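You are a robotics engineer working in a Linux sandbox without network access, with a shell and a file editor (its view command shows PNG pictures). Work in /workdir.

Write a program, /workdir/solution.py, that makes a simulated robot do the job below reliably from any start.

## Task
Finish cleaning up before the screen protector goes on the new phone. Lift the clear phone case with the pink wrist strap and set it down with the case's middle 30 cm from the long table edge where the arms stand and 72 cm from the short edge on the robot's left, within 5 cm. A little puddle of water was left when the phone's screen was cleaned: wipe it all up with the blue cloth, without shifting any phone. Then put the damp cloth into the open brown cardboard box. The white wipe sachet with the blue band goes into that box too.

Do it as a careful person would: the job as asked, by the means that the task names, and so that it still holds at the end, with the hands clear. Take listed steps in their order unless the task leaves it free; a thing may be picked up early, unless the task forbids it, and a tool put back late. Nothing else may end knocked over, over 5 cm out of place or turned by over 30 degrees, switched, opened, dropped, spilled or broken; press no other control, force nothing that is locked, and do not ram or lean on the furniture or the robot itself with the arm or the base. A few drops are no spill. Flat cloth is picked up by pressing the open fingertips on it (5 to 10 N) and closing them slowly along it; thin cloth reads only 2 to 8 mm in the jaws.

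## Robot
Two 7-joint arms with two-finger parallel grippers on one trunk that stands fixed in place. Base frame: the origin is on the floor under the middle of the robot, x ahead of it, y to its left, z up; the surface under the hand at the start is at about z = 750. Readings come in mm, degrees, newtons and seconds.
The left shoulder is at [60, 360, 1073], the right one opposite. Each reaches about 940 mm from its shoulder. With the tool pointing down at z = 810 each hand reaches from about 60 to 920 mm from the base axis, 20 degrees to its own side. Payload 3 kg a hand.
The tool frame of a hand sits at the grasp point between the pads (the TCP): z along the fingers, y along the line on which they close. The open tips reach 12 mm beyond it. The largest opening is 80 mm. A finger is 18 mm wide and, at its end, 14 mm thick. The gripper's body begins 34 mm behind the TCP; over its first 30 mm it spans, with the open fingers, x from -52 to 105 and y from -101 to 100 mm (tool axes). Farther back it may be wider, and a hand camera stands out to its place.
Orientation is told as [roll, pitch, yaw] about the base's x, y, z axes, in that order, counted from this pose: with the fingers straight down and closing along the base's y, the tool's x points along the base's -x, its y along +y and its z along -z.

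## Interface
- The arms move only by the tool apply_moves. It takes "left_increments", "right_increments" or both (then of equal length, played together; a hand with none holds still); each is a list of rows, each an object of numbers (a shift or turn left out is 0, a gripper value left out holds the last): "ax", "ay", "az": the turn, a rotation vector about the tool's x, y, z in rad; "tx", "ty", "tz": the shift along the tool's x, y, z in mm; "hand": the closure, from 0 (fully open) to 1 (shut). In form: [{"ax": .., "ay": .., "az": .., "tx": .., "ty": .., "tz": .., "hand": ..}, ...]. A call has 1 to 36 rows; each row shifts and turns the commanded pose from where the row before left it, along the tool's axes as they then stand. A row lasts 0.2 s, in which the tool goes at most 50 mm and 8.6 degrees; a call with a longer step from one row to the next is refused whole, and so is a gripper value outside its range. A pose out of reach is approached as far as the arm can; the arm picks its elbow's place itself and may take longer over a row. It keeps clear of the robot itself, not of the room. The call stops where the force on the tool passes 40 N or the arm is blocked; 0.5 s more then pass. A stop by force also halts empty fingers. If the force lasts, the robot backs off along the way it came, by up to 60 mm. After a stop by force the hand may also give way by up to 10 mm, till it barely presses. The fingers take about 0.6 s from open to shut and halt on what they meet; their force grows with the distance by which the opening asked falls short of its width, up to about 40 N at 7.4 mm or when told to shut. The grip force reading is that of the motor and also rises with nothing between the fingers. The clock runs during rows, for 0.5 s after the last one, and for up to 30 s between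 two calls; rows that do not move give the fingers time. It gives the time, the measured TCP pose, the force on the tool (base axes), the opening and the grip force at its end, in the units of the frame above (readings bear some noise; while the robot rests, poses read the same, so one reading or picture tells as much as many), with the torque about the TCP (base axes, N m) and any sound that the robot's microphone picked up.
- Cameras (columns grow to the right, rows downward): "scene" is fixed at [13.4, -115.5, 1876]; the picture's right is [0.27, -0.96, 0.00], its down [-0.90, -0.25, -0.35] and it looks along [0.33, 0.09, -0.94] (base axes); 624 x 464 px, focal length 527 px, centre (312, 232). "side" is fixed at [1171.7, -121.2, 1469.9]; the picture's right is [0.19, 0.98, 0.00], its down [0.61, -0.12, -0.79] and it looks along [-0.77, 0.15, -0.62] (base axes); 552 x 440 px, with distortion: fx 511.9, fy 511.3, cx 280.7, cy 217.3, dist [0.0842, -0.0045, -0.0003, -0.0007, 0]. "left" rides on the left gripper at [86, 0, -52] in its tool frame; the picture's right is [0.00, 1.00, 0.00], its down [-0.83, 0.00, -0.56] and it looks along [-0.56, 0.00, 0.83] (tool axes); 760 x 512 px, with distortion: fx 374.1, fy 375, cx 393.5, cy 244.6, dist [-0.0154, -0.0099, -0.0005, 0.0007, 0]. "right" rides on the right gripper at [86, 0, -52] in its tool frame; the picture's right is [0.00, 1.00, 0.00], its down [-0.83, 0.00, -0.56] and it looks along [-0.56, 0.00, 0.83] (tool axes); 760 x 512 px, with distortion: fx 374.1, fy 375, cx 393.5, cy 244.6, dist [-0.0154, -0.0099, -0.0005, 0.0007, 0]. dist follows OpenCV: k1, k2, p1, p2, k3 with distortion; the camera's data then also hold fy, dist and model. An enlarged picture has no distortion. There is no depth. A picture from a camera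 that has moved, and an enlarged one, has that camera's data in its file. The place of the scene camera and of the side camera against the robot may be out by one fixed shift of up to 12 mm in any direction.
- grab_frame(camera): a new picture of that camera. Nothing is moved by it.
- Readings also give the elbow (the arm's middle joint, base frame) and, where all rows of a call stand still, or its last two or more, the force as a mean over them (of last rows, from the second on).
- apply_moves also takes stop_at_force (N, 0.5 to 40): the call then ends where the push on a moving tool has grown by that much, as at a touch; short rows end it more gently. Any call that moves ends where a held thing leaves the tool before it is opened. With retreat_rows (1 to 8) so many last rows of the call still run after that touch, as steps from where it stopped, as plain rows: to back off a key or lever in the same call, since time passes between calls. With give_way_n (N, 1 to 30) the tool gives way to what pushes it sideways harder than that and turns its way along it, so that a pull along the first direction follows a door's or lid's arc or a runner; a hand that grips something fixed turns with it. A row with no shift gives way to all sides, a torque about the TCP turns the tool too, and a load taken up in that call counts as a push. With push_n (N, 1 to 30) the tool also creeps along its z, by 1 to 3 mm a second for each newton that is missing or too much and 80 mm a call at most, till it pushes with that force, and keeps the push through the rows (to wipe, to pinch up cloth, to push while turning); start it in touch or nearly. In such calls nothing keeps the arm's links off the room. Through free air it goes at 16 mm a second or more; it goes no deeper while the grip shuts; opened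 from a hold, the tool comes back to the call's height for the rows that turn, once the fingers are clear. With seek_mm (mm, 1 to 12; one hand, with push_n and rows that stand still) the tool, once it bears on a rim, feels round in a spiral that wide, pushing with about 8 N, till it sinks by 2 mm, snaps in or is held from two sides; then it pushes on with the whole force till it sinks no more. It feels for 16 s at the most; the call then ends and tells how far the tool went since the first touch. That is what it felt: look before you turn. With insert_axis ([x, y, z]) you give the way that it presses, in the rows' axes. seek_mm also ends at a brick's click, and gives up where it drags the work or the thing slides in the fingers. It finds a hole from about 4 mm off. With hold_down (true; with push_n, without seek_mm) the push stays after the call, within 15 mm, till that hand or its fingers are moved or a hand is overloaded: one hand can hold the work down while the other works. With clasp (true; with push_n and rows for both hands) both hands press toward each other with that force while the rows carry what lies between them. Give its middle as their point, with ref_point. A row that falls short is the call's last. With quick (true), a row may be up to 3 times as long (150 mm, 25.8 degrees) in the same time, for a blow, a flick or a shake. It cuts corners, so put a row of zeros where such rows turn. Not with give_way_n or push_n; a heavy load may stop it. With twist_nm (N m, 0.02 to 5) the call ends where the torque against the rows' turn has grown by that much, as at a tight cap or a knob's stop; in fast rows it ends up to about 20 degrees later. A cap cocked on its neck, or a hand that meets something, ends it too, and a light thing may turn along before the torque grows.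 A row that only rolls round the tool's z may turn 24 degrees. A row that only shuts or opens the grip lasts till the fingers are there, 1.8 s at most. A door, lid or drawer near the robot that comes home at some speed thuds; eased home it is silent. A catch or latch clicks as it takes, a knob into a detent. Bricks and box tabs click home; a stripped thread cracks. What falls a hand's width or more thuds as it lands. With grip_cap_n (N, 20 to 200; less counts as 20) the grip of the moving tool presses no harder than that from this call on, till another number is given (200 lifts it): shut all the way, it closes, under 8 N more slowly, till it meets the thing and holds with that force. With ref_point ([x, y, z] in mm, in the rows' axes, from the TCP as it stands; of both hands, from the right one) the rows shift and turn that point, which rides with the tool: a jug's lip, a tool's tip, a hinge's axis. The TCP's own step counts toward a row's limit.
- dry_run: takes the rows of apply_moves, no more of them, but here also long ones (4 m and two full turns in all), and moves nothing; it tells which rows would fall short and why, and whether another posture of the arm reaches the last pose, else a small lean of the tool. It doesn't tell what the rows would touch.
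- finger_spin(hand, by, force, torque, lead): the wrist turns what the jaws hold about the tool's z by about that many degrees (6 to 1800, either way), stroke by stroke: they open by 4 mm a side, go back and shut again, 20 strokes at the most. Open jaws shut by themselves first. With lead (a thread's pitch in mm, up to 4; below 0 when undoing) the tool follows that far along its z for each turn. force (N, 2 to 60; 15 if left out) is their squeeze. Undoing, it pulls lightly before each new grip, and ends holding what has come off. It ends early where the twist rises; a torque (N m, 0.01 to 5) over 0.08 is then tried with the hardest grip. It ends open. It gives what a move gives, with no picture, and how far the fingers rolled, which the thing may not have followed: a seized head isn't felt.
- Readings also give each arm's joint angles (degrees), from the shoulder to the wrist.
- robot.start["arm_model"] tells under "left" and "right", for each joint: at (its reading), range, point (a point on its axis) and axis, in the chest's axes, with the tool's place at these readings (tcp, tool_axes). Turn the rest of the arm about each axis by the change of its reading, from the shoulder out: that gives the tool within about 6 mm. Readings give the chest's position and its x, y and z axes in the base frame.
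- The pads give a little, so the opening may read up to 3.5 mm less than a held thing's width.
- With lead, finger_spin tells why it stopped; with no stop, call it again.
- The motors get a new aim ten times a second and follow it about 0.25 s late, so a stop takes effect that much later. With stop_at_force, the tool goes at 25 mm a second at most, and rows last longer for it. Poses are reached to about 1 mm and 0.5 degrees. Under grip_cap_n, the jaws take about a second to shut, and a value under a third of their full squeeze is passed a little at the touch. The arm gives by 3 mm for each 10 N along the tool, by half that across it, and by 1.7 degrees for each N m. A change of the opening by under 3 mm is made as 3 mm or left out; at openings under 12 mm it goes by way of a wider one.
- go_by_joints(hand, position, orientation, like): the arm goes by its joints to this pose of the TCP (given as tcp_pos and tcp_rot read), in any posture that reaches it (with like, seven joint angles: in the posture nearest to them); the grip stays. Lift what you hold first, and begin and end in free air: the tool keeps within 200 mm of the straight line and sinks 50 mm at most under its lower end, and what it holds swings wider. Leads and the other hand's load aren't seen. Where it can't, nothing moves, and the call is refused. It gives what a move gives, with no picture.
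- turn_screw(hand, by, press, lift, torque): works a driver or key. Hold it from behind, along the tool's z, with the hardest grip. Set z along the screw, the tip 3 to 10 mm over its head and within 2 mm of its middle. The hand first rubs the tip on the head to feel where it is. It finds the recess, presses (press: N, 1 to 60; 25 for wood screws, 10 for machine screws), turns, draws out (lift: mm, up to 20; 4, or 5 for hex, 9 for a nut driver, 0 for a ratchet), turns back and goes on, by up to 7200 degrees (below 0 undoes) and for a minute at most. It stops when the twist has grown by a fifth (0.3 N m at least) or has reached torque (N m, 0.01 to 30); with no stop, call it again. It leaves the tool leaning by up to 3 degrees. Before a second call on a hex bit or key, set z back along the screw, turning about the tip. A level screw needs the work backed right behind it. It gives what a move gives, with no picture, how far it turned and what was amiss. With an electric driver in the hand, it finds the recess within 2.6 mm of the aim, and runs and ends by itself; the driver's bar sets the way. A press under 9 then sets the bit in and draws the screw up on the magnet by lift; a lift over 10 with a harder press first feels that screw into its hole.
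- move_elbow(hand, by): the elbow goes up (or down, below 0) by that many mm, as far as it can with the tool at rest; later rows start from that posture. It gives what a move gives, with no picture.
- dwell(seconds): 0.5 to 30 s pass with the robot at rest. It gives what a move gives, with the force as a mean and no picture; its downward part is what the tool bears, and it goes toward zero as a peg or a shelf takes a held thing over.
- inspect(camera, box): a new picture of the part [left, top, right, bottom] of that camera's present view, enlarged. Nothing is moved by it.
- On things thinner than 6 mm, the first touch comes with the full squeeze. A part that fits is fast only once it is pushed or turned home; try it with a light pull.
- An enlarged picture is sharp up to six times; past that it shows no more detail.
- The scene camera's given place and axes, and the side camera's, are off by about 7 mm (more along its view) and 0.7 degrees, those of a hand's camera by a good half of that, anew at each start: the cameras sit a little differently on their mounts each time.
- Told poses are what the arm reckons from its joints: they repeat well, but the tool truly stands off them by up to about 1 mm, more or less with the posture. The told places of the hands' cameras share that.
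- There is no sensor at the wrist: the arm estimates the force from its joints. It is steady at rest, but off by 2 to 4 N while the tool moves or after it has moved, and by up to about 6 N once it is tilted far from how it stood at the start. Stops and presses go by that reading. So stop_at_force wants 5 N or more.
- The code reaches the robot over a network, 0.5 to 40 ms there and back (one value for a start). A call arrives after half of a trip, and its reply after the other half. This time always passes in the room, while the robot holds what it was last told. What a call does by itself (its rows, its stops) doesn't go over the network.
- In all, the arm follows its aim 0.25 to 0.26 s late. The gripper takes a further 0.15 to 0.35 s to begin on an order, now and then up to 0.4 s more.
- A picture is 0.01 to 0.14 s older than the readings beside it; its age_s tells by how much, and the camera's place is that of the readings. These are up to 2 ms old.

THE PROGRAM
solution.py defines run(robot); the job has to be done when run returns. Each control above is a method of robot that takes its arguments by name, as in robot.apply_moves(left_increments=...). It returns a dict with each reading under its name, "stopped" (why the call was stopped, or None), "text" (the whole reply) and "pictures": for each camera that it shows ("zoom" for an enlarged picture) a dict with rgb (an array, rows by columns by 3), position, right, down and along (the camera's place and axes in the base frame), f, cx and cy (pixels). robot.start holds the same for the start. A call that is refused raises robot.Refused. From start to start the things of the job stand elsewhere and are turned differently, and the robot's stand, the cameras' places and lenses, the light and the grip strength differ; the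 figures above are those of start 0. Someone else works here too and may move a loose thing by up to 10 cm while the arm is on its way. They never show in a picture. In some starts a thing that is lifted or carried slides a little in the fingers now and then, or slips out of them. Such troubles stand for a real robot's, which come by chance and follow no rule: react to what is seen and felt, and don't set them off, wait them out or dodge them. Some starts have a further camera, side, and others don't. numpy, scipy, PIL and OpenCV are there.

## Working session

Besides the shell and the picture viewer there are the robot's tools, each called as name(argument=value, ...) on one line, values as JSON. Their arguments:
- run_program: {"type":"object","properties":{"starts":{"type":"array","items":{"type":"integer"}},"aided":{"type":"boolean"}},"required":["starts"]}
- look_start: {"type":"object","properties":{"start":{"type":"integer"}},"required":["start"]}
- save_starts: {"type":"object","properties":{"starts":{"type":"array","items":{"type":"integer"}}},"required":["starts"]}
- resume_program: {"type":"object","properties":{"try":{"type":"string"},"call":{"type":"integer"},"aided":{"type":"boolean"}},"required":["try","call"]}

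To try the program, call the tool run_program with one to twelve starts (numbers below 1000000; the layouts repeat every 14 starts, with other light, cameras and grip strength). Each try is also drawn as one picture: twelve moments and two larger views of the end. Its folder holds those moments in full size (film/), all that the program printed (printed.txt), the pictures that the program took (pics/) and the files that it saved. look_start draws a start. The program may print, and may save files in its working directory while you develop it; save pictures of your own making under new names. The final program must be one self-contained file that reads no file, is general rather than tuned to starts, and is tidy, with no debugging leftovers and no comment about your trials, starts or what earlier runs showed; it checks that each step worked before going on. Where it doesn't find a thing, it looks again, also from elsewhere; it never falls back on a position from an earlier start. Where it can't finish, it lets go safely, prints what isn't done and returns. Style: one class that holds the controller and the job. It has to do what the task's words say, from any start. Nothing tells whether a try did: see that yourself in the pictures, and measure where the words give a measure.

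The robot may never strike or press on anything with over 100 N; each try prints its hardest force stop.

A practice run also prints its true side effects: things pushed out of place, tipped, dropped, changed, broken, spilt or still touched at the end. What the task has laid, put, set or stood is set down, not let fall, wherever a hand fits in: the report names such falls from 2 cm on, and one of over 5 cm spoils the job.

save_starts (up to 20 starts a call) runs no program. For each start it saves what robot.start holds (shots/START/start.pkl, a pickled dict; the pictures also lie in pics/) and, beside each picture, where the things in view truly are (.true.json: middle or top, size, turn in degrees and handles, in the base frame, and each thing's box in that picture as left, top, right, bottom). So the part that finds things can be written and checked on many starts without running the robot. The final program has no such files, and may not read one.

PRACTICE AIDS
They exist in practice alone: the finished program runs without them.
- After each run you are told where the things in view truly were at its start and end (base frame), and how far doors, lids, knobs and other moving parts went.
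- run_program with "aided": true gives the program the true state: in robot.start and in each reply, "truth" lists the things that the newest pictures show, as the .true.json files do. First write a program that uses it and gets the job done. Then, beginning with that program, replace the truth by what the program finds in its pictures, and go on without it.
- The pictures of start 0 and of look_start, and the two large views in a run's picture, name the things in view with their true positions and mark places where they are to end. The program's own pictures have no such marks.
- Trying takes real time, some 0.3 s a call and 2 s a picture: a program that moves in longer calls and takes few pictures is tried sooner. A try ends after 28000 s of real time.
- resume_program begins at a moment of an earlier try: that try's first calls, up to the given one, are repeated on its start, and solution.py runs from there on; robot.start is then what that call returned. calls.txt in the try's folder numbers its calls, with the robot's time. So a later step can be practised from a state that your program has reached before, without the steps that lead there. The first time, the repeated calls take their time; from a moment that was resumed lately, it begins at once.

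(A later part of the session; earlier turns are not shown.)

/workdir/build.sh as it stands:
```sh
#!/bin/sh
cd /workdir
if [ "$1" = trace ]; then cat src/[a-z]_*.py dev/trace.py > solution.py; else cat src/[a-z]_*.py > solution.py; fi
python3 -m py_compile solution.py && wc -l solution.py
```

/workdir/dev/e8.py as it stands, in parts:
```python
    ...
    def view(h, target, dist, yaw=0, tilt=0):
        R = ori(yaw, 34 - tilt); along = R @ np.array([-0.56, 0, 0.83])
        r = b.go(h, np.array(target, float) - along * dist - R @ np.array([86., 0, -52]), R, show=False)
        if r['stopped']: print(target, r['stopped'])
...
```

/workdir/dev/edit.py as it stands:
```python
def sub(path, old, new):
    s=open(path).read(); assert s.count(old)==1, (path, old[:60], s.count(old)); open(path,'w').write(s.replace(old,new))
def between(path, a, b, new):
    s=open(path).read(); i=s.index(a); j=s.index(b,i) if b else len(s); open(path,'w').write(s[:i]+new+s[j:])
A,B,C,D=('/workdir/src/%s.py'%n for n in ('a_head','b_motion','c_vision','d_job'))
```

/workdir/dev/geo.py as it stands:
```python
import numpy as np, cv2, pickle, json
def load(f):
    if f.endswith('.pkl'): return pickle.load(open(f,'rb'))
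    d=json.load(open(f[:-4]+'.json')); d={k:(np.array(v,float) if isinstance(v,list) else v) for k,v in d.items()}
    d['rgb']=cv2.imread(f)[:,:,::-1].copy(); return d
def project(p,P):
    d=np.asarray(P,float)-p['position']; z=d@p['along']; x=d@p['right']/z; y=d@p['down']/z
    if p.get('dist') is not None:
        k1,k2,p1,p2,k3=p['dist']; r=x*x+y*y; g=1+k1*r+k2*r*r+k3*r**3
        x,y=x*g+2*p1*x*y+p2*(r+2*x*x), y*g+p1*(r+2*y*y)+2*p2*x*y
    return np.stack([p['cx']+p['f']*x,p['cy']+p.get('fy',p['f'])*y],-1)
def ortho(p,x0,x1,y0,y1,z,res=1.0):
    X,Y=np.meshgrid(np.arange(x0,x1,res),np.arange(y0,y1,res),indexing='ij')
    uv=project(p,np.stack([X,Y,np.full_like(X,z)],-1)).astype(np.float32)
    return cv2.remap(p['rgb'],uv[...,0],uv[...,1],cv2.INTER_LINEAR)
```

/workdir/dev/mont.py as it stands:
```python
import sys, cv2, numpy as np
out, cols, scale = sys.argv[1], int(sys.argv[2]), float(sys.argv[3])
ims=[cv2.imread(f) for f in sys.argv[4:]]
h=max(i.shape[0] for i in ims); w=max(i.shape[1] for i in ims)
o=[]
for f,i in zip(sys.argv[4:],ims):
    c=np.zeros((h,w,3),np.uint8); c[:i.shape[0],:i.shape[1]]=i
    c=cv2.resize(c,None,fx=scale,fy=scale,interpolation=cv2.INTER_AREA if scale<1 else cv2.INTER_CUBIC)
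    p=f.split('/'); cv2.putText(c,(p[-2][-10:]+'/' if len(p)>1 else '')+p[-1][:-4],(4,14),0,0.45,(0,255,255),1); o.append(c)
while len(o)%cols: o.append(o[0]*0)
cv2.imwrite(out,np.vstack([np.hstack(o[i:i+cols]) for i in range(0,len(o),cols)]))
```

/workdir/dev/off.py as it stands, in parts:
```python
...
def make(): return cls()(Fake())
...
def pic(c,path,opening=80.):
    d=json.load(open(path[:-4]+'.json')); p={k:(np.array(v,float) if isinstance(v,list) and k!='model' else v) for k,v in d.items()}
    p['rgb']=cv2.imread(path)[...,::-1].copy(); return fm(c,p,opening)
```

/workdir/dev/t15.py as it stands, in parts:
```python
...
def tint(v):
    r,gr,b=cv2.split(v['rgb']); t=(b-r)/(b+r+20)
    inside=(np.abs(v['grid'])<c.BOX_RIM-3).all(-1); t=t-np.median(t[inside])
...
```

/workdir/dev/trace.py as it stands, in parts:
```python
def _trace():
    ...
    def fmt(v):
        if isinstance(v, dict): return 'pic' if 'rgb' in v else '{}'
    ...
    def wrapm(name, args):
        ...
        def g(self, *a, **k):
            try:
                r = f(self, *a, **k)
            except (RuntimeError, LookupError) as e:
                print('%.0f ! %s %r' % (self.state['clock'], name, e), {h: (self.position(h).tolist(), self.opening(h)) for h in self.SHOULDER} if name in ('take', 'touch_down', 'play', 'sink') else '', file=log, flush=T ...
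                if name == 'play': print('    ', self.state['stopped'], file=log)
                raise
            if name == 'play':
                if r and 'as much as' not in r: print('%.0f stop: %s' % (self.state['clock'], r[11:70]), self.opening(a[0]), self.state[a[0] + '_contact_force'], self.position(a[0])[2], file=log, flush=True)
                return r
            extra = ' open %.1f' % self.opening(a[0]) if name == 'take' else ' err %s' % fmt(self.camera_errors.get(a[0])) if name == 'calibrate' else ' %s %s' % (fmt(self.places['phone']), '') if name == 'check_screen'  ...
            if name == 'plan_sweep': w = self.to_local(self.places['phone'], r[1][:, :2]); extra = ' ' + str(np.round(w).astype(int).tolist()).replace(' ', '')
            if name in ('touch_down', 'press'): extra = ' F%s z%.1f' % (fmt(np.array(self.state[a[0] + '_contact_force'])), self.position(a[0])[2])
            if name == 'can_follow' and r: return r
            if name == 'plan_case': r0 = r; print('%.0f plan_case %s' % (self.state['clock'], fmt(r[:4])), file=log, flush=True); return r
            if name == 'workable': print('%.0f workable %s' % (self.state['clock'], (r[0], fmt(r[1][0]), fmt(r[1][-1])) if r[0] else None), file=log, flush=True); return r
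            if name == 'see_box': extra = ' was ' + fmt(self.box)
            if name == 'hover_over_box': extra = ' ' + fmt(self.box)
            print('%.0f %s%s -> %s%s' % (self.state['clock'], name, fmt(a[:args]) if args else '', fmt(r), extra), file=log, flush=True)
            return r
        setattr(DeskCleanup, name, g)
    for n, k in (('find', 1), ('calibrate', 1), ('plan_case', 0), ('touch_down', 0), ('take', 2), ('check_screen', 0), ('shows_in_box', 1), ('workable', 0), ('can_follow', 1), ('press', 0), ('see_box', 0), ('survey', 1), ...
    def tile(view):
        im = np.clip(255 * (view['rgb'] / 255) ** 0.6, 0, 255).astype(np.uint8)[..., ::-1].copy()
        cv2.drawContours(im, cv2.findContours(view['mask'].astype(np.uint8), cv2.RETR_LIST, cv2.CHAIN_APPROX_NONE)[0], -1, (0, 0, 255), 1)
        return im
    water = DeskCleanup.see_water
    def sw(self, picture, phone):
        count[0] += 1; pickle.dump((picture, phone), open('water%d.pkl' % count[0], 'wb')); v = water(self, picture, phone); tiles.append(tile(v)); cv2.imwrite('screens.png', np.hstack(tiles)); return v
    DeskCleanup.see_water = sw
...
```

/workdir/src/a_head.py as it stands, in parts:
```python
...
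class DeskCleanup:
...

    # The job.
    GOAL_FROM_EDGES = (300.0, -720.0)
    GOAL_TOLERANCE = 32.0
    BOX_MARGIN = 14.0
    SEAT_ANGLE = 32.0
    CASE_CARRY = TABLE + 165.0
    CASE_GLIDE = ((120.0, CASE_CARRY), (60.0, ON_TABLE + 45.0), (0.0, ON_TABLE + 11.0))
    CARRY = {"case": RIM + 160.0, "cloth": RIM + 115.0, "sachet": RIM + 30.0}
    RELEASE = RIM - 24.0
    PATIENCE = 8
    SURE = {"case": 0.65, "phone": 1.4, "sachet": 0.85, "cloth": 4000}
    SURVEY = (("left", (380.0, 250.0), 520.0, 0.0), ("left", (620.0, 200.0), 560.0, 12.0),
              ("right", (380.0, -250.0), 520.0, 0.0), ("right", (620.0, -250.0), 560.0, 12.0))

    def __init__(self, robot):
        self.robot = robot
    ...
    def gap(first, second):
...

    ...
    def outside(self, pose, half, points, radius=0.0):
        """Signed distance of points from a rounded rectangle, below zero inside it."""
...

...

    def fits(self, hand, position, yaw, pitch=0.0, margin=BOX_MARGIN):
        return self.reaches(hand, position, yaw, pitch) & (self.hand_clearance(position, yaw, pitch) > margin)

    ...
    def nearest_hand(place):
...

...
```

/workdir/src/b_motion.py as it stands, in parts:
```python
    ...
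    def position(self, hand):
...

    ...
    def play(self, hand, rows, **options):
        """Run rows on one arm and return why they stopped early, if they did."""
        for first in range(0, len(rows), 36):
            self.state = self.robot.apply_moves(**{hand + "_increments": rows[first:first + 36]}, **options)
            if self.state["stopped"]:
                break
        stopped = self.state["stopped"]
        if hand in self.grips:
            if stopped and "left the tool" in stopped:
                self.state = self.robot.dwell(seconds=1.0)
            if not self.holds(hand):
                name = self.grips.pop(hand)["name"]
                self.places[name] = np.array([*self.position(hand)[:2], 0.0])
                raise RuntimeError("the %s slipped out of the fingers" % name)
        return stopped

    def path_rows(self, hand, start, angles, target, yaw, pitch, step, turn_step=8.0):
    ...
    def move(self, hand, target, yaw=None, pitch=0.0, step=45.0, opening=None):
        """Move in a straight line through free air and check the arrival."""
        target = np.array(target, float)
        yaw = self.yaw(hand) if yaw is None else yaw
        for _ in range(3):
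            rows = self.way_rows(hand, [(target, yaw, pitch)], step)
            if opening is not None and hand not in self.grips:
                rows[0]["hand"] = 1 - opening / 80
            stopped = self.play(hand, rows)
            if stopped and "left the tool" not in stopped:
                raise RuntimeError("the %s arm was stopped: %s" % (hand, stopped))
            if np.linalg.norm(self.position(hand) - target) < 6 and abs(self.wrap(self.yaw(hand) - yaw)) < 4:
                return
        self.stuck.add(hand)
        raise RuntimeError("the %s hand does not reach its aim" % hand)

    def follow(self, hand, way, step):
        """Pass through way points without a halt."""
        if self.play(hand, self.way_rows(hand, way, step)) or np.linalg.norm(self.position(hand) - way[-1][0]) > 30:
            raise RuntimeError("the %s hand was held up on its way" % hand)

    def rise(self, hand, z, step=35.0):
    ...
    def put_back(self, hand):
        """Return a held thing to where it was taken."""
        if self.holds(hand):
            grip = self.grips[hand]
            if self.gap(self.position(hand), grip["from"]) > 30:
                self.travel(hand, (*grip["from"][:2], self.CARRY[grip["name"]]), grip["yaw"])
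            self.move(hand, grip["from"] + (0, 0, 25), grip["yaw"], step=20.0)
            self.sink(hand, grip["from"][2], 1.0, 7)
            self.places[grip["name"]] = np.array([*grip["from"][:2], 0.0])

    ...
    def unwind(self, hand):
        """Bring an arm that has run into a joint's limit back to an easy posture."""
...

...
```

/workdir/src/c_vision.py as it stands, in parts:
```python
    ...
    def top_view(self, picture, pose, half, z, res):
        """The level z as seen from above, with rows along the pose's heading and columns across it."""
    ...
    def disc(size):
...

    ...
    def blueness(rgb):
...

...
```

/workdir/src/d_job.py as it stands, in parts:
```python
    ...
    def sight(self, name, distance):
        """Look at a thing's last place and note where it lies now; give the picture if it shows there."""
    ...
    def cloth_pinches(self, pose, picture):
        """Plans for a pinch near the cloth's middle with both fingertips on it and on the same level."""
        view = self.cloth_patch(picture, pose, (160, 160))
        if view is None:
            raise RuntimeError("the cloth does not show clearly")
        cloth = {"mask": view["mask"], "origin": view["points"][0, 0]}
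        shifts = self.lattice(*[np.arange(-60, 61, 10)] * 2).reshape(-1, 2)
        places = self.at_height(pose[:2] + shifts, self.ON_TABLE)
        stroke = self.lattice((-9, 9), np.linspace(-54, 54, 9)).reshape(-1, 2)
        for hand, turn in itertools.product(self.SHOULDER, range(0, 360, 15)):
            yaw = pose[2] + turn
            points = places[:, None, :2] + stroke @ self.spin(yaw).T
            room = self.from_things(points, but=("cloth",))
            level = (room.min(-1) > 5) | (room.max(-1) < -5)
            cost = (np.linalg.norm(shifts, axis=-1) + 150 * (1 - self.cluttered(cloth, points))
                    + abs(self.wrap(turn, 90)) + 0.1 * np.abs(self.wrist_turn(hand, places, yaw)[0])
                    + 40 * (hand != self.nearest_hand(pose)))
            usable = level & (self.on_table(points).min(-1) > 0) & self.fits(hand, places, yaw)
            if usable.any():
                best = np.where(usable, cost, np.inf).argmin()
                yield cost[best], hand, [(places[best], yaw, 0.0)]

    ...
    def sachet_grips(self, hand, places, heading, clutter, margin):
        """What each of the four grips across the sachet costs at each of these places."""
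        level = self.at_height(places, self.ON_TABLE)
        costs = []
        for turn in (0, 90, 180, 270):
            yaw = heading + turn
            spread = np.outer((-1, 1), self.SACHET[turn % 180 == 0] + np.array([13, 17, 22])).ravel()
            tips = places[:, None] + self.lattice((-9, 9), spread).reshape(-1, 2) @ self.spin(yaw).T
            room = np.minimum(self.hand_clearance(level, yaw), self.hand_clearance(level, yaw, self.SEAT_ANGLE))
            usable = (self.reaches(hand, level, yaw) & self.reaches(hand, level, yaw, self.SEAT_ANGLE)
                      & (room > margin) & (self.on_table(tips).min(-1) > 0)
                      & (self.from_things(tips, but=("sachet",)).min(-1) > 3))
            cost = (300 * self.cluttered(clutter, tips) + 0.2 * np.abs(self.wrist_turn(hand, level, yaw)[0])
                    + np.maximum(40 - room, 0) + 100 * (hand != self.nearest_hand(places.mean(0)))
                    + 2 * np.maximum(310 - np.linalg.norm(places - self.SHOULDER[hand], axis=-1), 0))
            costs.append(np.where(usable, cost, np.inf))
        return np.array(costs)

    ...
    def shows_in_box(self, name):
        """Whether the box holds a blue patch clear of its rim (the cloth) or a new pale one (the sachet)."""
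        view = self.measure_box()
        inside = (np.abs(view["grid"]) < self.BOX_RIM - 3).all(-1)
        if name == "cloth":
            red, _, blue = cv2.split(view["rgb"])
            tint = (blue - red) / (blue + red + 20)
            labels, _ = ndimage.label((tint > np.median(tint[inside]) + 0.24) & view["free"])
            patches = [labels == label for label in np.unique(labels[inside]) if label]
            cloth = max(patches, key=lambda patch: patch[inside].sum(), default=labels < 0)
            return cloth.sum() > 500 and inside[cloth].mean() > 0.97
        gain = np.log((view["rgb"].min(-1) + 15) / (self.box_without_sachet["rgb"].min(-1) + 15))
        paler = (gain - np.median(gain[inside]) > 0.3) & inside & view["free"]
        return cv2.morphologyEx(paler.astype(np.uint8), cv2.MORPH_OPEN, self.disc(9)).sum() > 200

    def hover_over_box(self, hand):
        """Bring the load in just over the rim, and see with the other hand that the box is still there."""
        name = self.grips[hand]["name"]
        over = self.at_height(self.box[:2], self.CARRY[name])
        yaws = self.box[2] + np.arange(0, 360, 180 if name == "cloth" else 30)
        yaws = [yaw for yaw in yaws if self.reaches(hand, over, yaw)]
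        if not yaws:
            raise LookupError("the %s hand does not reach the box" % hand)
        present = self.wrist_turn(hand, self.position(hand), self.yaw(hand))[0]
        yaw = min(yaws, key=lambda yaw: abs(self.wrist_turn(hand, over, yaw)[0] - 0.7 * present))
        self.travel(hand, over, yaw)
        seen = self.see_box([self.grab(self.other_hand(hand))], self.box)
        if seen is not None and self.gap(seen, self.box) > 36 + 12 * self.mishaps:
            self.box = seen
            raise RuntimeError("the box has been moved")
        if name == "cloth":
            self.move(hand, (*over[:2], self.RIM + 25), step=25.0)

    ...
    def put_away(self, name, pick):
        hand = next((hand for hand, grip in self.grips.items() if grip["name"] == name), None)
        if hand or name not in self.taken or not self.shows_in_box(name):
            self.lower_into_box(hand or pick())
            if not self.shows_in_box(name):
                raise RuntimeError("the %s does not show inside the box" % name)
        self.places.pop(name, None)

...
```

```bash
cd /workdir; python3 - <<'EOF'
exec(open('dev/edit.py').read())
between(D,'        gain = np.log((view["rgb"].min(-1)','    def hover_over_box(','''        gain = np.log((view["rgb"].min(-1) + 15) / (self.box_without_sachet["rgb"].min(-1) + 15))
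        paler = (gain > max(np.median(gain[inside]), 0) + 0.28) & inside & view["free"]
        labels, _ = ndimage.label(cv2.morphologyEx(paler.astype(np.uint8), cv2.MORPH_OPEN, self.disc(9)))
        return any(450 < area < 2200 for area in np.bincount(labels.ravel())[1:])

    def has_fallen_in(self, name):
        """Whether a thing that got away has ended in the box; a sight of it on the table counts first."""
        seen = name in self.places and self.sight(name, 420.0) is not None
        if seen and self.outside(self.box, self.BOX_RIM, self.places[name][:2]) > 0:
            return False
        return self.shows_in_box(name) or (seen and name == "sachet")

''')
sub(D,'if hand or name not in self.taken or not self.shows_in_box(name):','if hand or name not in self.taken or not self.has_fallen_in(name):')
sub(B,'''                name = self.grips.pop(hand)["name"]
                self.places[name] = np.array([*self.position(hand)[:2], 0.0])
                raise RuntimeError("the %s slipped out of the fingers" % name)
        return stopped
''','''                self.note_fall(hand)
        return stopped

    def note_fall(self, hand):
        """Expect what has slipped below the hand, or, where the box is there, on the table before it."""
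        grip = self.grips.pop(hand)
        track = np.linspace(self.position(hand), grip["from"], 30)[:, :2]
        beside = self.outside(self.box, self.BOX_RIM, track) > 55
        self.places[grip["name"]] = np.array([*track[beside.argmax()], 0.0])
        raise RuntimeError("the %s slipped out of the fingers" % grip["name"])
''')
sub(B,'''            if self.gap(self.position(hand), grip["from"]) > 30:
''','''            if self.gap(self.position(hand), grip["from"]) > 30:
                self.unwind(hand)
''')
sub(B,'''            raise RuntimeError("the %s hand was held up on its way" % hand)
''','''            self.stuck.add(hand)
            raise RuntimeError("the %s hand was held up on its way" % hand)
''')
sub(D,'''                    + 40 * (hand != self.nearest_hand(pose)))
''','''                    + 40 * (hand != self.nearest_hand(pose)) + self.crampedness(hand, places))
''')
sub(D,'''                    + np.maximum(40 - room, 0) + 100 * (hand != self.nearest_hand(places.mean(0)))
                    + 2 * np.maximum(310 - np.linalg.norm(places - self.SHOULDER[hand], axis=-1), 0))
''','''                    + np.maximum(40 - room, 0) + 100 * (hand != self.nearest_hand(places.mean(0)))
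                    + self.crampedness(hand, places))
''')
sub(A,'''    def fits(self''','''    def crampedness(self, hand, places):
        """A cost for places so near the shoulder that the arm is almost folded up."""
        return 2 * np.maximum(self.REACH[0] + 30 - np.linalg.norm(places[..., :2] - self.SHOULDER[hand], axis=-1), 0)

    def fits(self''')
sub(A,'"cloth": RIM + 115.0','"cloth": RIM + 125.0')
s=open('dev/trace.py').read()
s=s.replace("""                if name == 'play': print('    ', self.state['stopped'], file=log)""","""                if name == 'move': print('     at', fmt(self.position(a[0])), self.state[a[0] + '_tcp_rot'], 'aim', fmt(a[1:]), 'J', np.round(self.state[a[0] + '_joint angles']).astype(int).tolist(), self.state['text'][-200:] if 'reach' in str(e) else '', file=log)""")
s=s.replace("""            if name == 'can_follow' and r: return r
""","""            if name == 'can_follow' and r or name == 'move': return r
            if name in ('take', 'hover_over_box'): print('    J', np.round(self.state[a[0] + '_joint angles']).astype(int).tolist(), file=log)
""")
s=s.replace("('workable', 0),","('workable', 0), ('move', 0), ('has_fallen_in', 1),")
open('dev/trace.py','w').write(s)
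EOF
./build.sh trace; awk 'length>120' src/*.py; grep -n "grab_frame\|inspect" runs/026_start6/calls.txt | tail -12; sed -n 118,130p runs/026_start6/calls.txt
```

```text
1452 solution.py
80:80 167.4 s inspect
94:94 210.6 s grab_frame
95:95 211.1 s inspect
98:98 215.6 s grab_frame
105:105 224.9 s grab_frame
109:109 234.5 s grab_frame
111:111 238.6 s grab_frame
115:115 245.6 s grab_frame
128:128 268.1 s grab_frame
130:130 272.2 s grab_frame
134:134 281.1 s grab_frame
135:135 281.1 s inspect
118 253.0 s apply_moves
119 255.1 s apply_moves
120 256.5 s apply_moves
121 258.6 s apply_moves
122 260.6 s apply_moves
123 262.1 s dwell
124 263.6 s apply_moves
125 264.8 s dwell
126 266.2 s apply_moves
127 268.1 s apply_moves
128 268.1 s grab_frame
129 272.2 s apply_moves
130 272.2 s grab_frame
```

run_program(starts=[6,11,2,107,108,103,110,106])

```text
start 6: the program ran to its end; ended at 296 s after 144 calls; force stops 0; side effects: none; picture: runs/027_start6/film.png
truly, at the start (base frame, mm): clear phone case middle [572.0, 334.0, 758.0], turned -133.0 degrees; clear middle patch top [500.0, -270.0, 750.0], turned -90.0 degrees; wet wipe sachet middle [348.0, -186.0, 751.0], turned -109.0 degrees; open cardboard box middle [561.0, -24.0, 815.0], turned -12.0 degrees; microfibre cloth middle [344.0, 318.0, 751.0], its own corners [[262.0, 388.0, 751.0], [274.0, 241.0, 751.0], [421.0, 249.0, 751.0], [409.0, 396.0, 751.0]], 100% lying open; screen protector middle [536.0, 354.0, 751.0], turned -170.0 degrees; backing film middle [540.0, 355.0, 751.0], turned -170.0 degrees; paper sleeve middle [534.0, 369.0, 752.0]; strap ring middle [640.0, 275.0, 756.0], turned to 0.1 degrees (shut -55.0, open 105.0); strap collar middle [647.0, 258.0, 756.0], turned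 to -0.8 degrees (shut -95.0, open 95.0); felt squeegee middle [759.0, -185.0, 753.0], turned -78.0 degrees; wrist strap middle [643.0, 203.0, 754.0]
truly, at the end (base frame, mm): clear phone case middle [499.0, -283.0, 756.0], turned -70.0 degrees; clear middle patch top [500.0, -270.0, 750.0], turned -90.0 degrees; wet wipe sachet middle [563.0, -28.0, 785.0], turned -132.0 degrees; open cardboard box middle [561.0, -24.0, 815.0], turned -12.0 degrees; microfibre cloth middle [553.0, -26.0, 767.0], its own corners [[486.0, -18.0, 758.0], [578.0, -30.0, 759.0], [596.0, 10.0, 757.0], [506.0, 22.0, 764.0]], 37% lying open; clear wrapper middle [433.0, -583.0, 752.0]; spare card holder middle [481.0, -691.0, 751.0], turned 96.0 degrees; square card middle [300.0, -608.0, 750.0], turned -80.0 degrees; star card middle [359.0, -513.0, 751.0], turned -90.0 degrees; circle card middle [400.0, -503.0, 750.0], turned -90.0 degrees; triangle card middle [419.0, -481.0, 751.0], turned -54.0 degrees; trapezium card middle [336.0, -491.0, 750.0], turned -86.0 degrees
truly, parts that move: strap ring turns from -55 (shut) to 105 (open) degrees: 0.1 at the start, -5.7 to 35.3 on the way, 35.3 at the end; strap collar turns from -95 (shut) to 95 (open) degrees: -0.8 at the start, -2.7 to 95 on the way, 0.1 at the end; new phone volume down key slides from 0 (shut) to 1 (open) mm: -0 at the start, -0 to -0 on the way, -0 at the end; new phone volume up key slides from 0 (shut) to 1 (open) mm: -0 at the start, -0 to -0 on the way, -0 at the end; new phone power key slides from 0 (shut) to 1 (open) mm: -0 at the start, -0 to -0 on the way, -0 at the end
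Trouble: the case slipped out of the fingers
All done.
table [203.8, 445.2, -0.5] clock 296.4

start 11: the program ran to its end; ended at 443 s after 219 calls; force stops 0; side effects: none; picture: runs/027_start11/film.png
truly, at the start (base frame, mm): clear phone case middle [622.0, 234.0, 758.0], turned -133.0 degrees; clear middle patch top [550.0, -370.0, 750.0], turned -90.0 degrees; wet wipe sachet middle [465.0, -164.0, 751.0], turned 124.0 degrees; open cardboard box middle [623.0, -120.0, 815.0], turned -90.0 degrees; microfibre cloth middle [394.0, 218.0, 751.0], its own corners [[312.0, 288.0, 751.0], [324.0, 141.0, 751.0], [471.0, 149.0, 751.0], [459.0, 296.0, 751.0]], 100% lying open; screen protector middle [586.0, 254.0, 751.0], turned -170.0 degrees; backing film middle [590.0, 255.0, 751.0], turned -170.0 degrees; paper sleeve middle [584.0, 269.0, 752.0]; strap collar middle [697.0, 158.0, 756.0], turned to -0.8 degrees (shut -95.0, open 95.0); wrist strap middle [693.0, 103.0, 754.0]; new phone middle [450.0, 50.0, 755.0], turned -90.0 degrees; new phone volume up key middle [498.0, 12.0, 756.0], slid to -0.0 (shut 0.0, open 1.0); new phone volume down key middle [483.0, 12.0, 756.0], slid to -0.0 (shut 0.0, open 1.0)
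truly, at the end (base frame, mm): clear phone case middle [550.0, -374.0, 756.0], turned 90.0 degrees; clear middle patch top [550.0, -370.0, 750.0], turned -90.0 degrees; wet wipe sachet middle [619.0, -124.0, 792.0], turned 99.0 degrees; open cardboard box middle [623.0, -120.0, 815.0], turned -90.0 degrees; microfibre cloth middle [625.0, -109.0, 770.0], its own corners [[624.0, -56.0, 757.0], [602.0, -145.0, 757.0], [600.0, -147.0, 760.0], [666.0, -85.0, 758.0]], 27% lying open; star card middle [409.0, -613.0, 751.0], turned -90.0 degrees; trapezium card middle [386.0, -591.0, 750.0], turned -86.0 degrees; circle card middle [450.0, -603.0, 750.0], turned -90.0 degrees; triangle card middle [469.0, -581.0, 751.0], turned -54.0 degrees; clear wrapper middle [483.0, -683.0, 752.0]; square card middle [350.0, -708.0, 750.0], turned -80.0 degrees; card holder middle [511.0, -557.0, 752.0], turned -92.0 degrees
truly, parts that move: strap collar turns from -95 (shut) to 95 (open) degrees: -0.8 at the start, -3.9 to 94.3 on the way, -0.7 at the end; new phone volume up key slides from 0 (shut) to 1 (open) mm: -0 at the start, -0 to -0 on the way, -0 at the end; new phone volume down key slides from 0 (shut) to 1 (open) mm: -0 at the start, -0 to -0 on the way, -0 at the end; strap ring turns from -55 (shut) to 105 (open) degrees: 0.1 at the start, 0.1 to 76.5 on the way, 28.1 at the end; new phone power key slides from 0 (shut) to 1 (open) mm: -0 at the start, -0 to -0 on the way, -0 at the end
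Trouble: the sachet slipped out of the fingers
Trouble: the sachet slipped out of the fingers
All done.
table [256.4, 347.7, -0.5] clock 443.4

start 2: the program ran to its end; ended at 481 s after 254 calls; force stops 1, the hardest at 40 N; side effects: cloth was laid on the spill, not wiped over it; picture: runs/027_start2/film.png
truly, at the start (base frame, mm): clear phone case middle [572.0, 234.0, 758.0], turned -133.0 degrees; clear middle patch top [500.0, -370.0, 750.0], turned -90.0 degrees; wet wipe sachet middle [335.0, -318.0, 751.0], turned -86.0 degrees; open cardboard box middle [536.0, -150.0, 815.0], turned -175.0 degrees; microfibre cloth middle [344.0, 218.0, 751.0], its own corners [[262.0, 288.0, 751.0], [274.0, 141.0, 751.0], [421.0, 149.0, 751.0], [409.0, 296.0, 751.0]], 100% lying open; strap collar middle [647.0, 158.0, 756.0], turned to -0.8 degrees (shut -95.0, open 95.0); wrist strap middle [643.0, 103.0, 754.0]; screen protector middle [536.0, 254.0, 751.0], turned -170.0 degrees; backing film middle [540.0, 255.0, 751.0], turned -170.0 degrees; paper sleeve middle [534.0, 269.0, 752.0]
truly, at the end (base frame, mm): clear phone case middle [501.0, -373.0, 756.0], turned -110.0 degrees; clear middle patch top [500.0, -370.0, 750.0], turned -90.0 degrees; wet wipe sachet middle [537.0, -148.0, 757.0], turned -54.0 degrees; open cardboard box middle [536.0, -150.0, 815.0], turned -175.0 degrees; microfibre cloth middle [341.0, 198.0, 771.0], its own corners [[325.0, 280.0, 751.0], [338.0, 170.0, 750.0], [320.0, 162.0, 751.0], [387.0, 222.0, 751.0]], 40% lying open; circle card middle [400.0, -603.0, 750.0], turned -90.0 degrees; clear wrapper middle [433.0, -683.0, 752.0]; star card middle [359.0, -613.0, 751.0], turned -90.0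 degrees; triangle card middle [419.0, -581.0, 751.0], turned -54.0 degrees; card holder middle [461.0, -557.0, 752.0], turned -92.0 degrees; trapezium card middle [336.0, -591.0, 750.0], turned -86.0 degrees
truly, parts that move: strap collar turns from -95 (shut) to 95 (open) degrees: -0.8 at the start, -29 to 95 on the way, 0.1 at the end; strap ring turns from -55 (shut) to 105 (open) degrees: 0.1 at the start, -6.5 to 76.7 on the way, 36.3 at the end; new phone volume down key slides from 0 (shut) to 1 (open) mm: -0 at the start, -0 to -0 on the way, -0 at the end; new phone volume up key slides from 0 (shut) to 1 (open) mm: -0 at the start, -0 to -0 on the way, -0 at the end; new phone power key slides from 0 (shut) to 1 (open) mm: -0 at the start, -0 to -0 on the way, -0 at the end
Trouble: the case slipped out of the fingers
Trouble: the cloth slipped out of the fingers
Trouble: the cloth was not found
Trouble: the cloth was not found
Trouble: the cloth was not found
Trouble: the cloth was not found
Not done: wiping the phone, putting the cloth into the box
table [203.4, 351.2, -0.5] clock 480.7

start 107: the program ran to its end; ended at 304 s after 141 calls; force stops 1, the hardest at 40 N; side effects: none; picture: runs/027_start107/film.png
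truly, at the start (base frame, mm): clear phone case middle [572.0, 234.0, 758.0], turned -133.0 degrees; clear middle patch top [500.0, -370.0, 750.0], turned -90.0 degrees; wet wipe sachet middle [431.0, -66.0, 751.0], turned -8.0 degrees; open cardboard box middle [573.0, -120.0, 815.0], turned -90.0 degrees; microfibre cloth middle [344.0, 218.0, 751.0], its own corners [[262.0, 289.0, 751.0], [274.0, 141.0, 751.0], [421.0, 149.0, 751.0], [409.0, 296.0, 751.0]], 100% lying open; felt squeegee middle [760.0, -285.0, 753.0], turned -78.0 degrees; strap ring middle [640.0, 175.0, 756.0], turned to 0.1 degrees (shut -55.0, open 105.0); strap collar middle [647.0, 158.0, 756.0], turned to -0.8 degrees (shut -95.0, open 95.0); paper sleeve middle [534.0, 269.0, 752.0]; screen protector middle [536.0, 254.0, 751.0], turned -170.0 degrees; backing film middle [540.0, 255.0, 751.0], turned -170.0 degrees
truly, at the end (base frame, mm): clear phone case middle [501.0, -372.0, 756.0], turned -120.0 degrees; clear middle patch top [500.0, -370.0, 750.0], turned -90.0 degrees; wet wipe sachet middle [571.0, -120.0, 774.0], turned -32.0 degrees; open cardboard box middle [573.0, -120.0, 815.0], turned -90.0 degrees; microfibre cloth middle [576.0, -127.0, 762.0], its own corners [[583.0, -74.0, 757.0], [573.0, -181.0, 757.0], [608.0, -190.0, 757.0], [588.0, -60.0, 757.0]], 39% lying open; circle card middle [400.0, -603.0, 750.0], turned -90.0 degrees; clear wrapper middle [433.0, -683.0, 752.0]; star card middle [360.0, -613.0, 751.0], turned -90.0 degrees; triangle card middle [420.0, -581.0, 751.0], turned -54.0 degrees; card holder middle [462.0, -557.0, 752.0], turned -92.0 degrees; trapezium card middle [336.0, -591.0, 750.0], turned -85.0 degrees; square card middle [300.0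, -708.0, 750.0], turned -80.0 degrees
truly, parts that move: strap ring turns from -55 (shut) to 105 (open) degrees: 0.1 at the start, -24.9 to 23 on the way, 20.5 at the end; strap collar turns from -95 (shut) to 95 (open) degrees: -0.8 at the start, -1 to 95 on the way, -0.2 at the end; new phone volume up key slides from 0 (shut) to 1 (open) mm: -0 at the start, -0 to -0 on the way, -0 at the end; new phone volume down key slides from 0 (shut) to 1 (open) mm: -0 at the start, -0 to -0 on the way, -0 at the end; new phone power key slides from 0 (shut) to 1 (open) mm: -0 at the start, -0 to -0 on the way, -0 at the end
All done.
table [210.2, 353.7, -0.8] clock 303.9

start 108: the program ran to its end; ended at 343 s after 152 calls; force stops 0; side effects: none; picture: runs/027_start108/film.png
truly, at the start (base frame, mm): clear phone case middle [622.0, 284.0, 758.0], turned -133.0 degrees; clear middle patch top [550.0, -320.0, 750.0], turned -90.0 degrees; wet wipe sachet middle [277.0, 91.0, 751.0], turned 80.0 degrees; open cardboard box middle [513.0, -101.0, 815.0], turned 175.0 degrees; microfibre cloth middle [394.0, 268.0, 751.0], its own corners [[312.0, 338.0, 751.0], [324.0, 191.0, 751.0], [471.0, 199.0, 751.0], [459.0, 346.0, 751.0]], 100% lying open; paper sleeve middle [584.0, 319.0, 752.0]; screen protector middle [586.0, 304.0, 751.0], turned -170.0 degrees; backing film middle [590.0, 305.0, 751.0], turned -170.0 degrees; strap collar middle [697.0, 208.0, 756.0], turned to -0.8 degrees (shut -95.0, open 95.0); new phone middle [450.0, 100.0, 755.0], turned -90.0 degrees; new phone volume down key middle [483.0, 62.0, 756.0], slid to -0.0 (shut 0.0, open 1.0); new phone power key middle [462.0, 62.0, 756.0], slid to -0.0 (shut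 0.0, open 1.0); wrist strap middle [693.0, 153.0, 754.0]
truly, at the end (base frame, mm): clear phone case middle [533.0, -311.0, 756.0], turned 120.0 degrees; clear middle patch top [550.0, -320.0, 750.0], turned -90.0 degrees; wet wipe sachet middle [507.0, -97.0, 773.0], turned 50.0 degrees; open cardboard box middle [513.0, -101.0, 815.0], turned 175.0 degrees; microfibre cloth middle [514.0, -103.0, 764.0], its own corners [[447.0, -135.0, 757.0], [559.0, -130.0, 756.0], [564.0, -79.0, 758.0], [449.0, -81.0, 757.0]], 37% lying open; clear wrapper middle [483.0, -633.0, 752.0]; star card middle [409.0, -563.0, 751.0], turned -90.0 degrees; square card middle [350.0, -658.0, 750.0], turned -80.0 degrees; circle card middle [450.0, -553.0, 750.0], turned -90.0 degrees; trapezium card middle [386.0, -541.0, 750.0], turned -86.0 degrees; triangle card middle [469.0, -531.0, 751.0], turned -54.0 degrees; card holder middle [511.0, -507.0, 752.0], turned -92.0 degrees; spare card holder middle [531.0, -741.0, 751.0], turned 96.0 degrees
truly, parts that move: strap collar turns from -95 (shut) to 95 (open) degrees: -0.8 at the start, -11.3 to 95 on the way, -5.2 at the end; new phone volume down key slides from 0 (shut) to 1 (open) mm: -0 at the start, -0 to -0 on the way, -0 at the end; new phone power key slides from 0 (shut) to 1 (open) mm: -0 at the start, -0 to -0 on the way, -0 at the end; strap ring turns from -55 (shut) to 105 (open) degrees: 0.1 at the start, -24.5 to 76.4 on the way, 24.1 at the end; new phone volume up key slides from 0 (shut) to 1 (open) mm: -0 at the start, -0 to -0 on the way, -0 at the end
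Trouble: the left hand met nothing on its way down
All done.
table [254.6, 402.8, -0.5] clock 342.7

start 103: the program ran to its end; ended at 283 s after 133 calls; force stops 1, the hardest at 40 N; side effects: none; picture: runs/027_start103/film.png
truly, at the start (base frame, mm): clear phone case middle [622.0, 334.0, 758.0], turned -133.0 degrees; clear middle patch top [550.0, -270.0, 750.0], turned -90.0 degrees; wet wipe sachet middle [362.0, -218.0, 751.0], turned 89.0 degrees; open cardboard box middle [661.0, 21.0, 815.0], turned -93.0 degrees; microfibre cloth middle [394.0, 318.0, 751.0], its own corners [[312.0, 388.0, 751.0], [324.0, 241.0, 751.0], [471.0, 249.0, 751.0], [459.0, 396.0, 751.0]], 100% lying open; screen protector middle [586.0, 354.0, 751.0], turned -170.0 degrees; backing film middle [590.0, 355.0, 751.0], turned -170.0 degrees; strap collar middle [697.0, 258.0, 756.0], turned to -0.8 degrees (shut -95.0, open 95.0); paper sleeve middle [584.0, 369.0, 752.0]; wrist strap middle [693.0, 203.0, 754.0]; new phone volume up key middle [498.0, 112.0, 756.0], slid to -0.0 (shut 0.0, open 1.0); new phone middle [450.0, 150.0, 755.0], turned -90.0 degrees; new phone volume down key middle [483.0, 112.0, 756.0], slid to -0.0 (shut 0.0, open 1.0); new phone power key middle [462.0, 112.0, 756.0], slid to -0.0 (shut 0.0, open 1.0); card holder middle [511.0, -457.0, 752.0], turned -92.0 degrees; felt squeegee middle [809.0, -185.0, 753.0], turned -78.0 degrees
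truly, at the end (base frame, mm): clear phone case middle [553.0, -275.0, 756.0], turned 120.0 degrees; clear middle patch top [550.0, -270.0, 750.0], turned -90.0 degrees; wet wipe sachet middle [653.0, 19.0, 783.0], turned 84.0 degrees; open cardboard box middle [661.0, 21.0, 815.0], turned -93.0 degrees; microfibre cloth middle [658.0, 33.0, 766.0], its own corners [[662.0, 84.0, 757.0], [645.0, -6.0, 756.0], [629.0, 11.0, 758.0], [684.0, 67.0, 764.0]], 35% lying open; square card middle [350.0, -608.0, 750.0], turned -80.0 degrees; clear wrapper middle [483.0, -583.0, 752.0]; star card middle [409.0, -513.0, 751.0], turned -90.0 degrees; spare card holder middle [531.0, -691.0, 751.0], turned 96.0 degrees; circle card middle [450.0, -503.0, 750.0], turned -90.0 degrees; trapezium card middle [386.0, -491.0, 750.0], turned -86.0 degrees; triangle card middle [469.0, -481.0, 751.0], turned -54.0 degrees
truly, parts that move: strap collar turns from -95 (shut) to 95 (open) degrees: -0.8 at the start, -8.1 to 95 on the way, 0.1 at the end; new phone volume up key slides from 0 (shut) to 1 (open) mm: -0 at the start, -0 to -0 on the way, -0 at the end; new phone volume down key slides from 0 (shut) to 1 (open) mm: -0 at the start, -0 to -0 on the way, -0 at the end; new phone power key slides from 0 (shut) to 1 (open) mm: -0 at the start, -0 to -0 on the way, -0 at the end; strap ring turns from -55 (shut) to 105 (open) degrees: 0.1 at the start, 0.1 to 78.1 on the way, 38.8 at the end
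All done.
table [254.0, 445.0, 0.0] clock 283.2

start 110: the program ran to its end; ended at 391 s after 179 calls; force stops 0; side effects: none; picture: runs/027_start110/film.png
truly, at the start (base frame, mm): clear phone case middle [622.0, 234.0, 758.0], turned -133.0 degrees; clear middle patch top [550.0, -370.0, 750.0], turned -90.0 degrees; wet wipe sachet middle [376.0, -163.0, 751.0], turned -157.0 degrees; open cardboard box middle [595.0, -132.0, 815.0], turned -88.0 degrees; microfibre cloth middle [394.0, 218.0, 751.0], its own corners [[312.0, 289.0, 751.0], [324.0, 141.0, 751.0], [471.0, 149.0, 751.0], [459.0, 296.0, 751.0]], 100% lying open; screen protector middle [586.0, 254.0, 751.0], turned -170.0 degrees; backing film middle [590.0, 255.0, 751.0], turned -170.0 degrees; paper sleeve middle [584.0, 269.0, 752.0]; new phone middle [450.0, 50.0, 755.0], turned -90.0 degrees; strap collar middle [697.0, 158.0, 756.0], turned to -0.8 degrees (shut -95.0, open 95.0); new phone volume up key middle [498.0, 12.0, 756.0], slid to -0.0 (shut 0.0, open 1.0); new phone volume down key middle [483.0, 12.0, 756.0], slid to -0.0 (shut 0.0, open 1.0); wrist strap middle [693.0, 103.0, 754.0]; new phone power key middle [462.0, 12.0, 756.0], slid to -0.0 (shut 0.0, open 1.0)
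truly, at the end (base frame, mm): clear phone case middle [546.0, -372.0, 756.0], turned -90.0 degrees; clear middle patch top [550.0, -370.0, 750.0], turned -90.0 degrees; wet wipe sachet middle [568.0, -103.0, 773.0], turned -5.0 degrees; open cardboard box middle [595.0, -132.0, 815.0], turned -88.0 degrees; microfibre cloth middle [586.0, -133.0, 766.0], its own corners [[552.0, -76.0, 757.0], [549.0, -186.0, 757.0], [614.0, -174.0, 759.0], [582.0, -67.0, 758.0]], 35% lying open; star card middle [410.0, -613.0, 751.0], turned -90.0 degrees; trapezium card middle [386.0, -591.0, 750.0], turned -85.0 degrees; circle card middle [450.0, -603.0, 750.0], turned -90.0 degrees; triangle card middle [470.0, -581.0, 751.0], turned -54.0 degrees; clear wrapper middle [483.0, -683.0, 752.0]; square card middle [350.0, -708.0, 750.0], turned -80.0 degrees; card holder middle [512.0, -557.0, 752.0], turned -92.0 degrees
truly, parts that move: strap collar turns from -95 (shut) to 95 (open) degrees: -0.8 at the start, -2.9 to 95 on the way, 0.1 at the end; new phone volume up key slides from 0 (shut) to 1 (open) mm: -0 at the start, -0 to -0 on the way, -0 at the end; new phone volume down key slides from 0 (shut) to 1 (open) mm: -0 at the start, -0 to -0 on the way, -0 at the end; new phone power key slides from 0 (shut) to 1 (open) mm: -0 at the start, -0 to -0 on the way, -0 at the end; strap ring turns from -55 (shut) to 105 (open) degrees: 0.1 at the start, 0.1 to 75.2 on the way, 39.6 at the end
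Trouble: the sachet has been moved
Trouble: the sachet slipped out of the fingers
All done.
table [252.4, 350.8, -0.5] clock 391.1

start 106: the program ran to its end; ended at 272 s after 124 calls; force stops 0; side effects: none; picture: runs/027_start106/film.png
truly, at the start (base frame, mm): clear phone case middle [572.0, 234.0, 758.0], turned -133.0 degrees; clear middle patch top [500.0, -370.0, 750.0], turned -90.0 degrees; wet wipe sachet middle [291.0, -172.0, 751.0], turned 104.0 degrees; open cardboard box middle [542.0, -120.0, 815.0], turned -178.0 degrees; microfibre cloth middle [344.0, 218.0, 751.0], its own corners [[262.0, 288.0, 751.0], [274.0, 141.0, 751.0], [421.0, 149.0, 751.0], [409.0, 296.0, 751.0]], 100% lying open; strap collar middle [647.0, 158.0, 756.0], turned to -0.8 degrees (shut -95.0, open 95.0); wrist strap middle [643.0, 103.0, 754.0]; screen protector middle [536.0, 254.0, 751.0], turned -170.0 degrees; backing film middle [540.0, 255.0, 751.0], turned -170.0 degrees; paper sleeve middle [534.0, 269.0, 752.0]
truly, at the end (base frame, mm): clear phone case middle [495.0, -373.0, 756.0], turned -90.0 degrees; clear middle patch top [500.0, -370.0, 750.0], turned -90.0 degrees; wet wipe sachet middle [549.0, -117.0, 791.0], turned 93.0 degrees; open cardboard box middle [542.0, -120.0, 815.0], turned -178.0 degrees; microfibre cloth middle [547.0, -114.0, 771.0], its own corners [[484.0, -128.0, 757.0], [579.0, -103.0, 757.0], [567.0, -76.0, 757.0], [494.0, -120.0, 758.0]], 39% lying open; circle card middle [400.0, -603.0, 750.0], turned -90.0 degrees; clear wrapper middle [433.0, -683.0, 752.0]; triangle card middle [419.0, -581.0, 751.0], turned -54.0 degrees; star card middle [359.0, -613.0, 751.0], turned -90.0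 degrees; card holder middle [461.0, -557.0, 752.0], turned -92.0 degrees; trapezium card middle [336.0, -591.0, 750.0], turned -86.0 degrees; square card middle [300.0, -708.0, 750.0], turned -80.0 degrees
truly, parts that move: strap collar turns from -95 (shut) to 95 (open) degrees: -0.8 at the start, -5.2 to 95 on the way, 0.1 at the end; strap ring turns from -55 (shut) to 105 (open) degrees: 0.1 at the start, 0.1 to 68.5 on the way, 39.8 at the end; new phone volume down key slides from 0 (shut) to 1 (open) mm: -0 at the start, -0 to -0 on the way, -0 at the end; new phone volume up key slides from 0 (shut) to 1 (open) mm: -0 at the start, -0 to -0 on the way, -0 at the end; new phone power key slides from 0 (shut) to 1 (open) mm: -0 at the start, -0 to -0 on the way, -0 at the end
All done.
table [197.7, 348.6, -0.2] clock 271.7
```

```bash
cd /workdir; grep -v -e calibrate -e clings runs/027_start2/trace.txt | cut -c1-190 | sed -n 3,48p; ls runs/027_start2/pics/*.png | sed 's/.*\///' | tr '\n' ' '; grep -B6 -A3 "met nothing" runs/027_start108/trace.txt | cut -c1-200
```

```text
17 survey((case,phone,cloth,sachet)) -> None
37 find(case) -> ([570.8, 235.2, -43.4],pic)
45 plan_case (right,[45.0, -39.5],0,[497.1, -371.4, -20.0])
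52 hover(right,case) -> [577.8, 230.2, -44.0]
61 touch_down -> 763.1 F[0.2, -1.6, 1.0] z763.1
    J [31, 62, 22, 72, -25, 51, 101]
63 take(right,case) -> None open 0.9
68 ! play RuntimeError('the case slipped out of the fingers') {'left': ([409.7, 629.4, 1169.6], 80.0), 'right': ([576.7, 174.6, 911.0], 0.0)}
68 ! move RuntimeError('the case slipped out of the fingers') 
     at [576.7, 174.6, 911.0] [0.1, 0.0, -43.3] aim ((577.3,175.5,915.0)) J [29, 48, 24, 75, -20, 62, 99] 
80 find(case) -> ([549.7, 237.6, -40.0],pic)
88 plan_case (right,[45.0, -39.5],0,[497.1, -371.4, -20.0])
94 hover(right,case) -> None
103 touch_down -> 768.1 F[0.2, -0.8, 1.6] z768.1
    J [32, 59, 20, 76, -23, 49, 99]
106 take(right,case) -> None open 0.9
131 touch_down -> 765.5 F[0.8, -1.5, 1.9] z765.5
144 find(case) -> ([501.6, -373.9, -20.0],pic)
153 find(phone) -> ([397.8, 50.2, -0.6],pic)
155 find(cloth) -> ([342.3, 218.2, 1.1],pic)
155 workable ('left', '([342.3, 218.2, 762.0],271.1,0.0)', '([342.3, 218.2, 762.0],271.1,0.0)')
162 hover(left,cloth) -> [342.5, 218.1, 1.3]
168 touch_down -> 763.7 F[-0.1, -0.3, 1.5] z763.7
174 stop: row 2 (left hand): the force on the tool passed its limit a 80.0 [-1.6, -0.4, 3.4] 763.5
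181 press -> None F[-0.7, 0.1, 0.9] z763.6
    J [26, 15, -1, 167, -4, -2, -60]
207 take(left,cloth) -> None open 0.9
209 ! play RuntimeError('the cloth slipped out of the fingers') {'left': ([342.5, 218.0, 859.5], 0.6), 'right': ([409.0, -630.1, 1169.1], 80.0)}
209 ! move RuntimeError('the cloth slipped out of the fingers') 
     at [342.5, 218.0, 859.5] [0.1, 0.0, -89.0] aim ((343.0,217.7,860.0)) J [23, -11, 4, 171, 2, 20, -64] 
230 see_box -> [537.0, -142.0, 5.5] was [535.0, -148.0, 5.0]
230 survey((cloth)) -> None
251 see_box -> [536.0, -139.0, 5.0] was [535.0, -148.0, 5.0]
251 survey((cloth)) -> None
262 ! find LookupError('the cloth was not found') 
272 see_box -> [536.0, -143.0, 5.5] was [535.0, -148.0, 5.0]
272 survey((cloth)) -> None
293 see_box -> [536.0, -138.0, 5.0] was [535.0, -148.0, 5.0]
293 survey((cloth)) -> None
302 ! find LookupError('the cloth was not found') 
309 see_box -> [537.0, -148.0, 5.5] was [535.0, -148.0, 5.0]
309 shows_in_box(cloth) -> False
309 has_fallen_in(cloth) -> False
326 see_box -> [536.0, -142.0, 6.0] was [537.0, -148.0, 5.5]
326 survey((cloth)) -> None
347 see_box -> [536.0, -143.0, 5.5] was [537.0, -148.0, 5.5]
000_left.png 000_right.png 000_scene.png 000_side.png 003_left.png 006_left.png 010_right.png 012_right.png 015_right.png 019_left.png 022_left.png 030_right.png 048_left.png 056_right.png 079_right.png 082_right.png 087_left.png 088_zoom.png 090_left.png 095_left.png 121_left.png 123_left.png 125_left.png 127_left.png 130_right.png 133_right.png 136_left.png 138_left.png 140_left.png 143_left.png 146_right.png 148_right.png 152_left.png 154_left.png 156_left.png 158_left.png 162_right.png 164_right.png 167_left.png 169_left.png 171_left.png 174_left.png 177_right.png 179_right.png 182_left.png 185_left.png 188_right.png 191_left.png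 193_left.png 197_right.png 199_right.png 202_left.png 204_left.png 206_left.png 209_left.png 212_right.png 214_right.png 217_left.png 219_left.png 223_right.png 226_left.png 228_left.png 232_right.png 234_right.png 237_left.png 239_left.png 241_left.png 243_left.png 247_right.png 249_right.png 252_left.png 254_left.png 257_right.png 265_left.png 274_right.png 283_right.png 285_right.png 290_left.png 291_zoom.png 36 find(case) -> ([622.0, 284.5, -43.4],pic)
36 plan_case (left,[45.0, -39.5],0,[527.4, -312.8, -150.0])
44 hover(left,case) -> [624.0, 282.5, -43.4]
53 touch_down -> 762.5 F[1.7, 1.0, 0.2] z762.5
    J [8, 36, 5, 118, -7, 26, -25]
56 take(left,case) -> None open 1.1
79 ! touch_down RuntimeError('the left hand met nothing on its way down') {'left': ([469.1, -302.2, 761.7], 1.1), 'right': ([408.9, -630.3, 1170.8], 80.0)}
102 find(case) -> ([624.8, 281.6, -44.0],pic)
102 plan_case (left,[45.0, -39.5],0,[527.4, -312.8, -150.0])
110 hover(left,case) -> None
```

```bash
cd /workdir; python3 dev/mont.py view/m2.png 3 0.75 runs/027_start2/pics/{095_left,121_left,123_left,125_left,127_left,136_left}.png; grep -A14 "met nothing" runs/027_start108/trace.txt | cut -c1-200 | tail -12; python3 - <<'EOF'
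import sys; sys.path.insert(0,'dev')
from off import *
from scipy import ndimage
c=make(); c.table=np.array([203,351,0.])
for n in ('121','123','125','136','138'):
    p=pic(c,'runs/027_start2/pics/%s_left.png'%n)
    view=c.top_view(p,(342,200,0),(160,160),753,2.0)
    blue=c.blueness(cv2.GaussianBlur(view['rgb'],(0,0),1.0))>0.6
    blue=cv2.morphologyEx((blue&view['free']).astype(np.uint8),cv2.MORPH_OPEN,c.disc(5))
    labels,count=ndimage.label(blue); tint=view['rgb'][...,2]-view['rgb'][...,0]
    for l in range(1,count+1):
        patch=(labels==l).astype(np.uint8); ring=(cv2.dilate(patch,c.disc(13))>cv2.dilate(patch,c.disc(5)))&view['free']
        print(n,patch.sum()*4,view['points'][patch>0].mean(0).round(),np.percentile(tint[ring],[30,50,70]).round(),np.median(tint[patch>0]).round())
EOF
```

```text
110 hover(left,case) -> None
117 touch_down -> 770.4 F[1.8, 1.6, -0.2] z770.4
    J [6, 36, 7, 118, -9, 27, -24]
120 take(left,case) -> None open 1.5
144 touch_down -> 762.0 F[3.2, 1.3, 0.0] z762.0
164 calibrate(right) -> pic err [-1.5, -0.5]
164 find(case) -> ([531.9, -310.3, -150.2],pic)
172 find(phone) -> ([450.5, 100.0, -0.6],pic)
174 find(cloth) -> ([393.6, 267.0, 1.2],pic)
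174 workable ('left', '([393.6, 267.0, 762.0],271.2,0.0)', '([393.6, 267.0, 762.0],271.2,0.0)')
180 hover(left,cloth) -> [394.3, 267.2, 3.2]
187 touch_down -> 763.1 F[2.5, 1.9, 0.4] z763.1
121 1416 [324. 173.] [13. 34. 41.] 57.0
121 68 [324. 272.] [-9. -6. 46.] 65.0
121 96 [371. 215.] [46. 48. 50.] 55.0
123 1656 [323. 171.] [ 3. 29. 41.] 60.0
123 88 [323. 272.] [-9. -0. 50.] 67.0
123 352 [372. 217.] [37. 44. 50.] 58.0
125 656 [313. 161.] [12. 32. 41.] 54.0
125 228 [323. 269.] [-7.  2. 43.] 57.0
125 184 [320. 249.] [38. 44. 50.] 55.0
125 512 [332. 190.] [33. 40. 47.] 57.0
125 600 [368. 217.] [17. 33. 40.] 53.0
136 1768 [325. 172.] [-1. 33. 41.] 57.0
136 68 [372. 216.] [46. 48. 50.] 55.0
138 1980 [325. 171.] [-3. 19. 38.] 56.0
138 200 [371. 217.] [43. 47. 49.] 54.0
```

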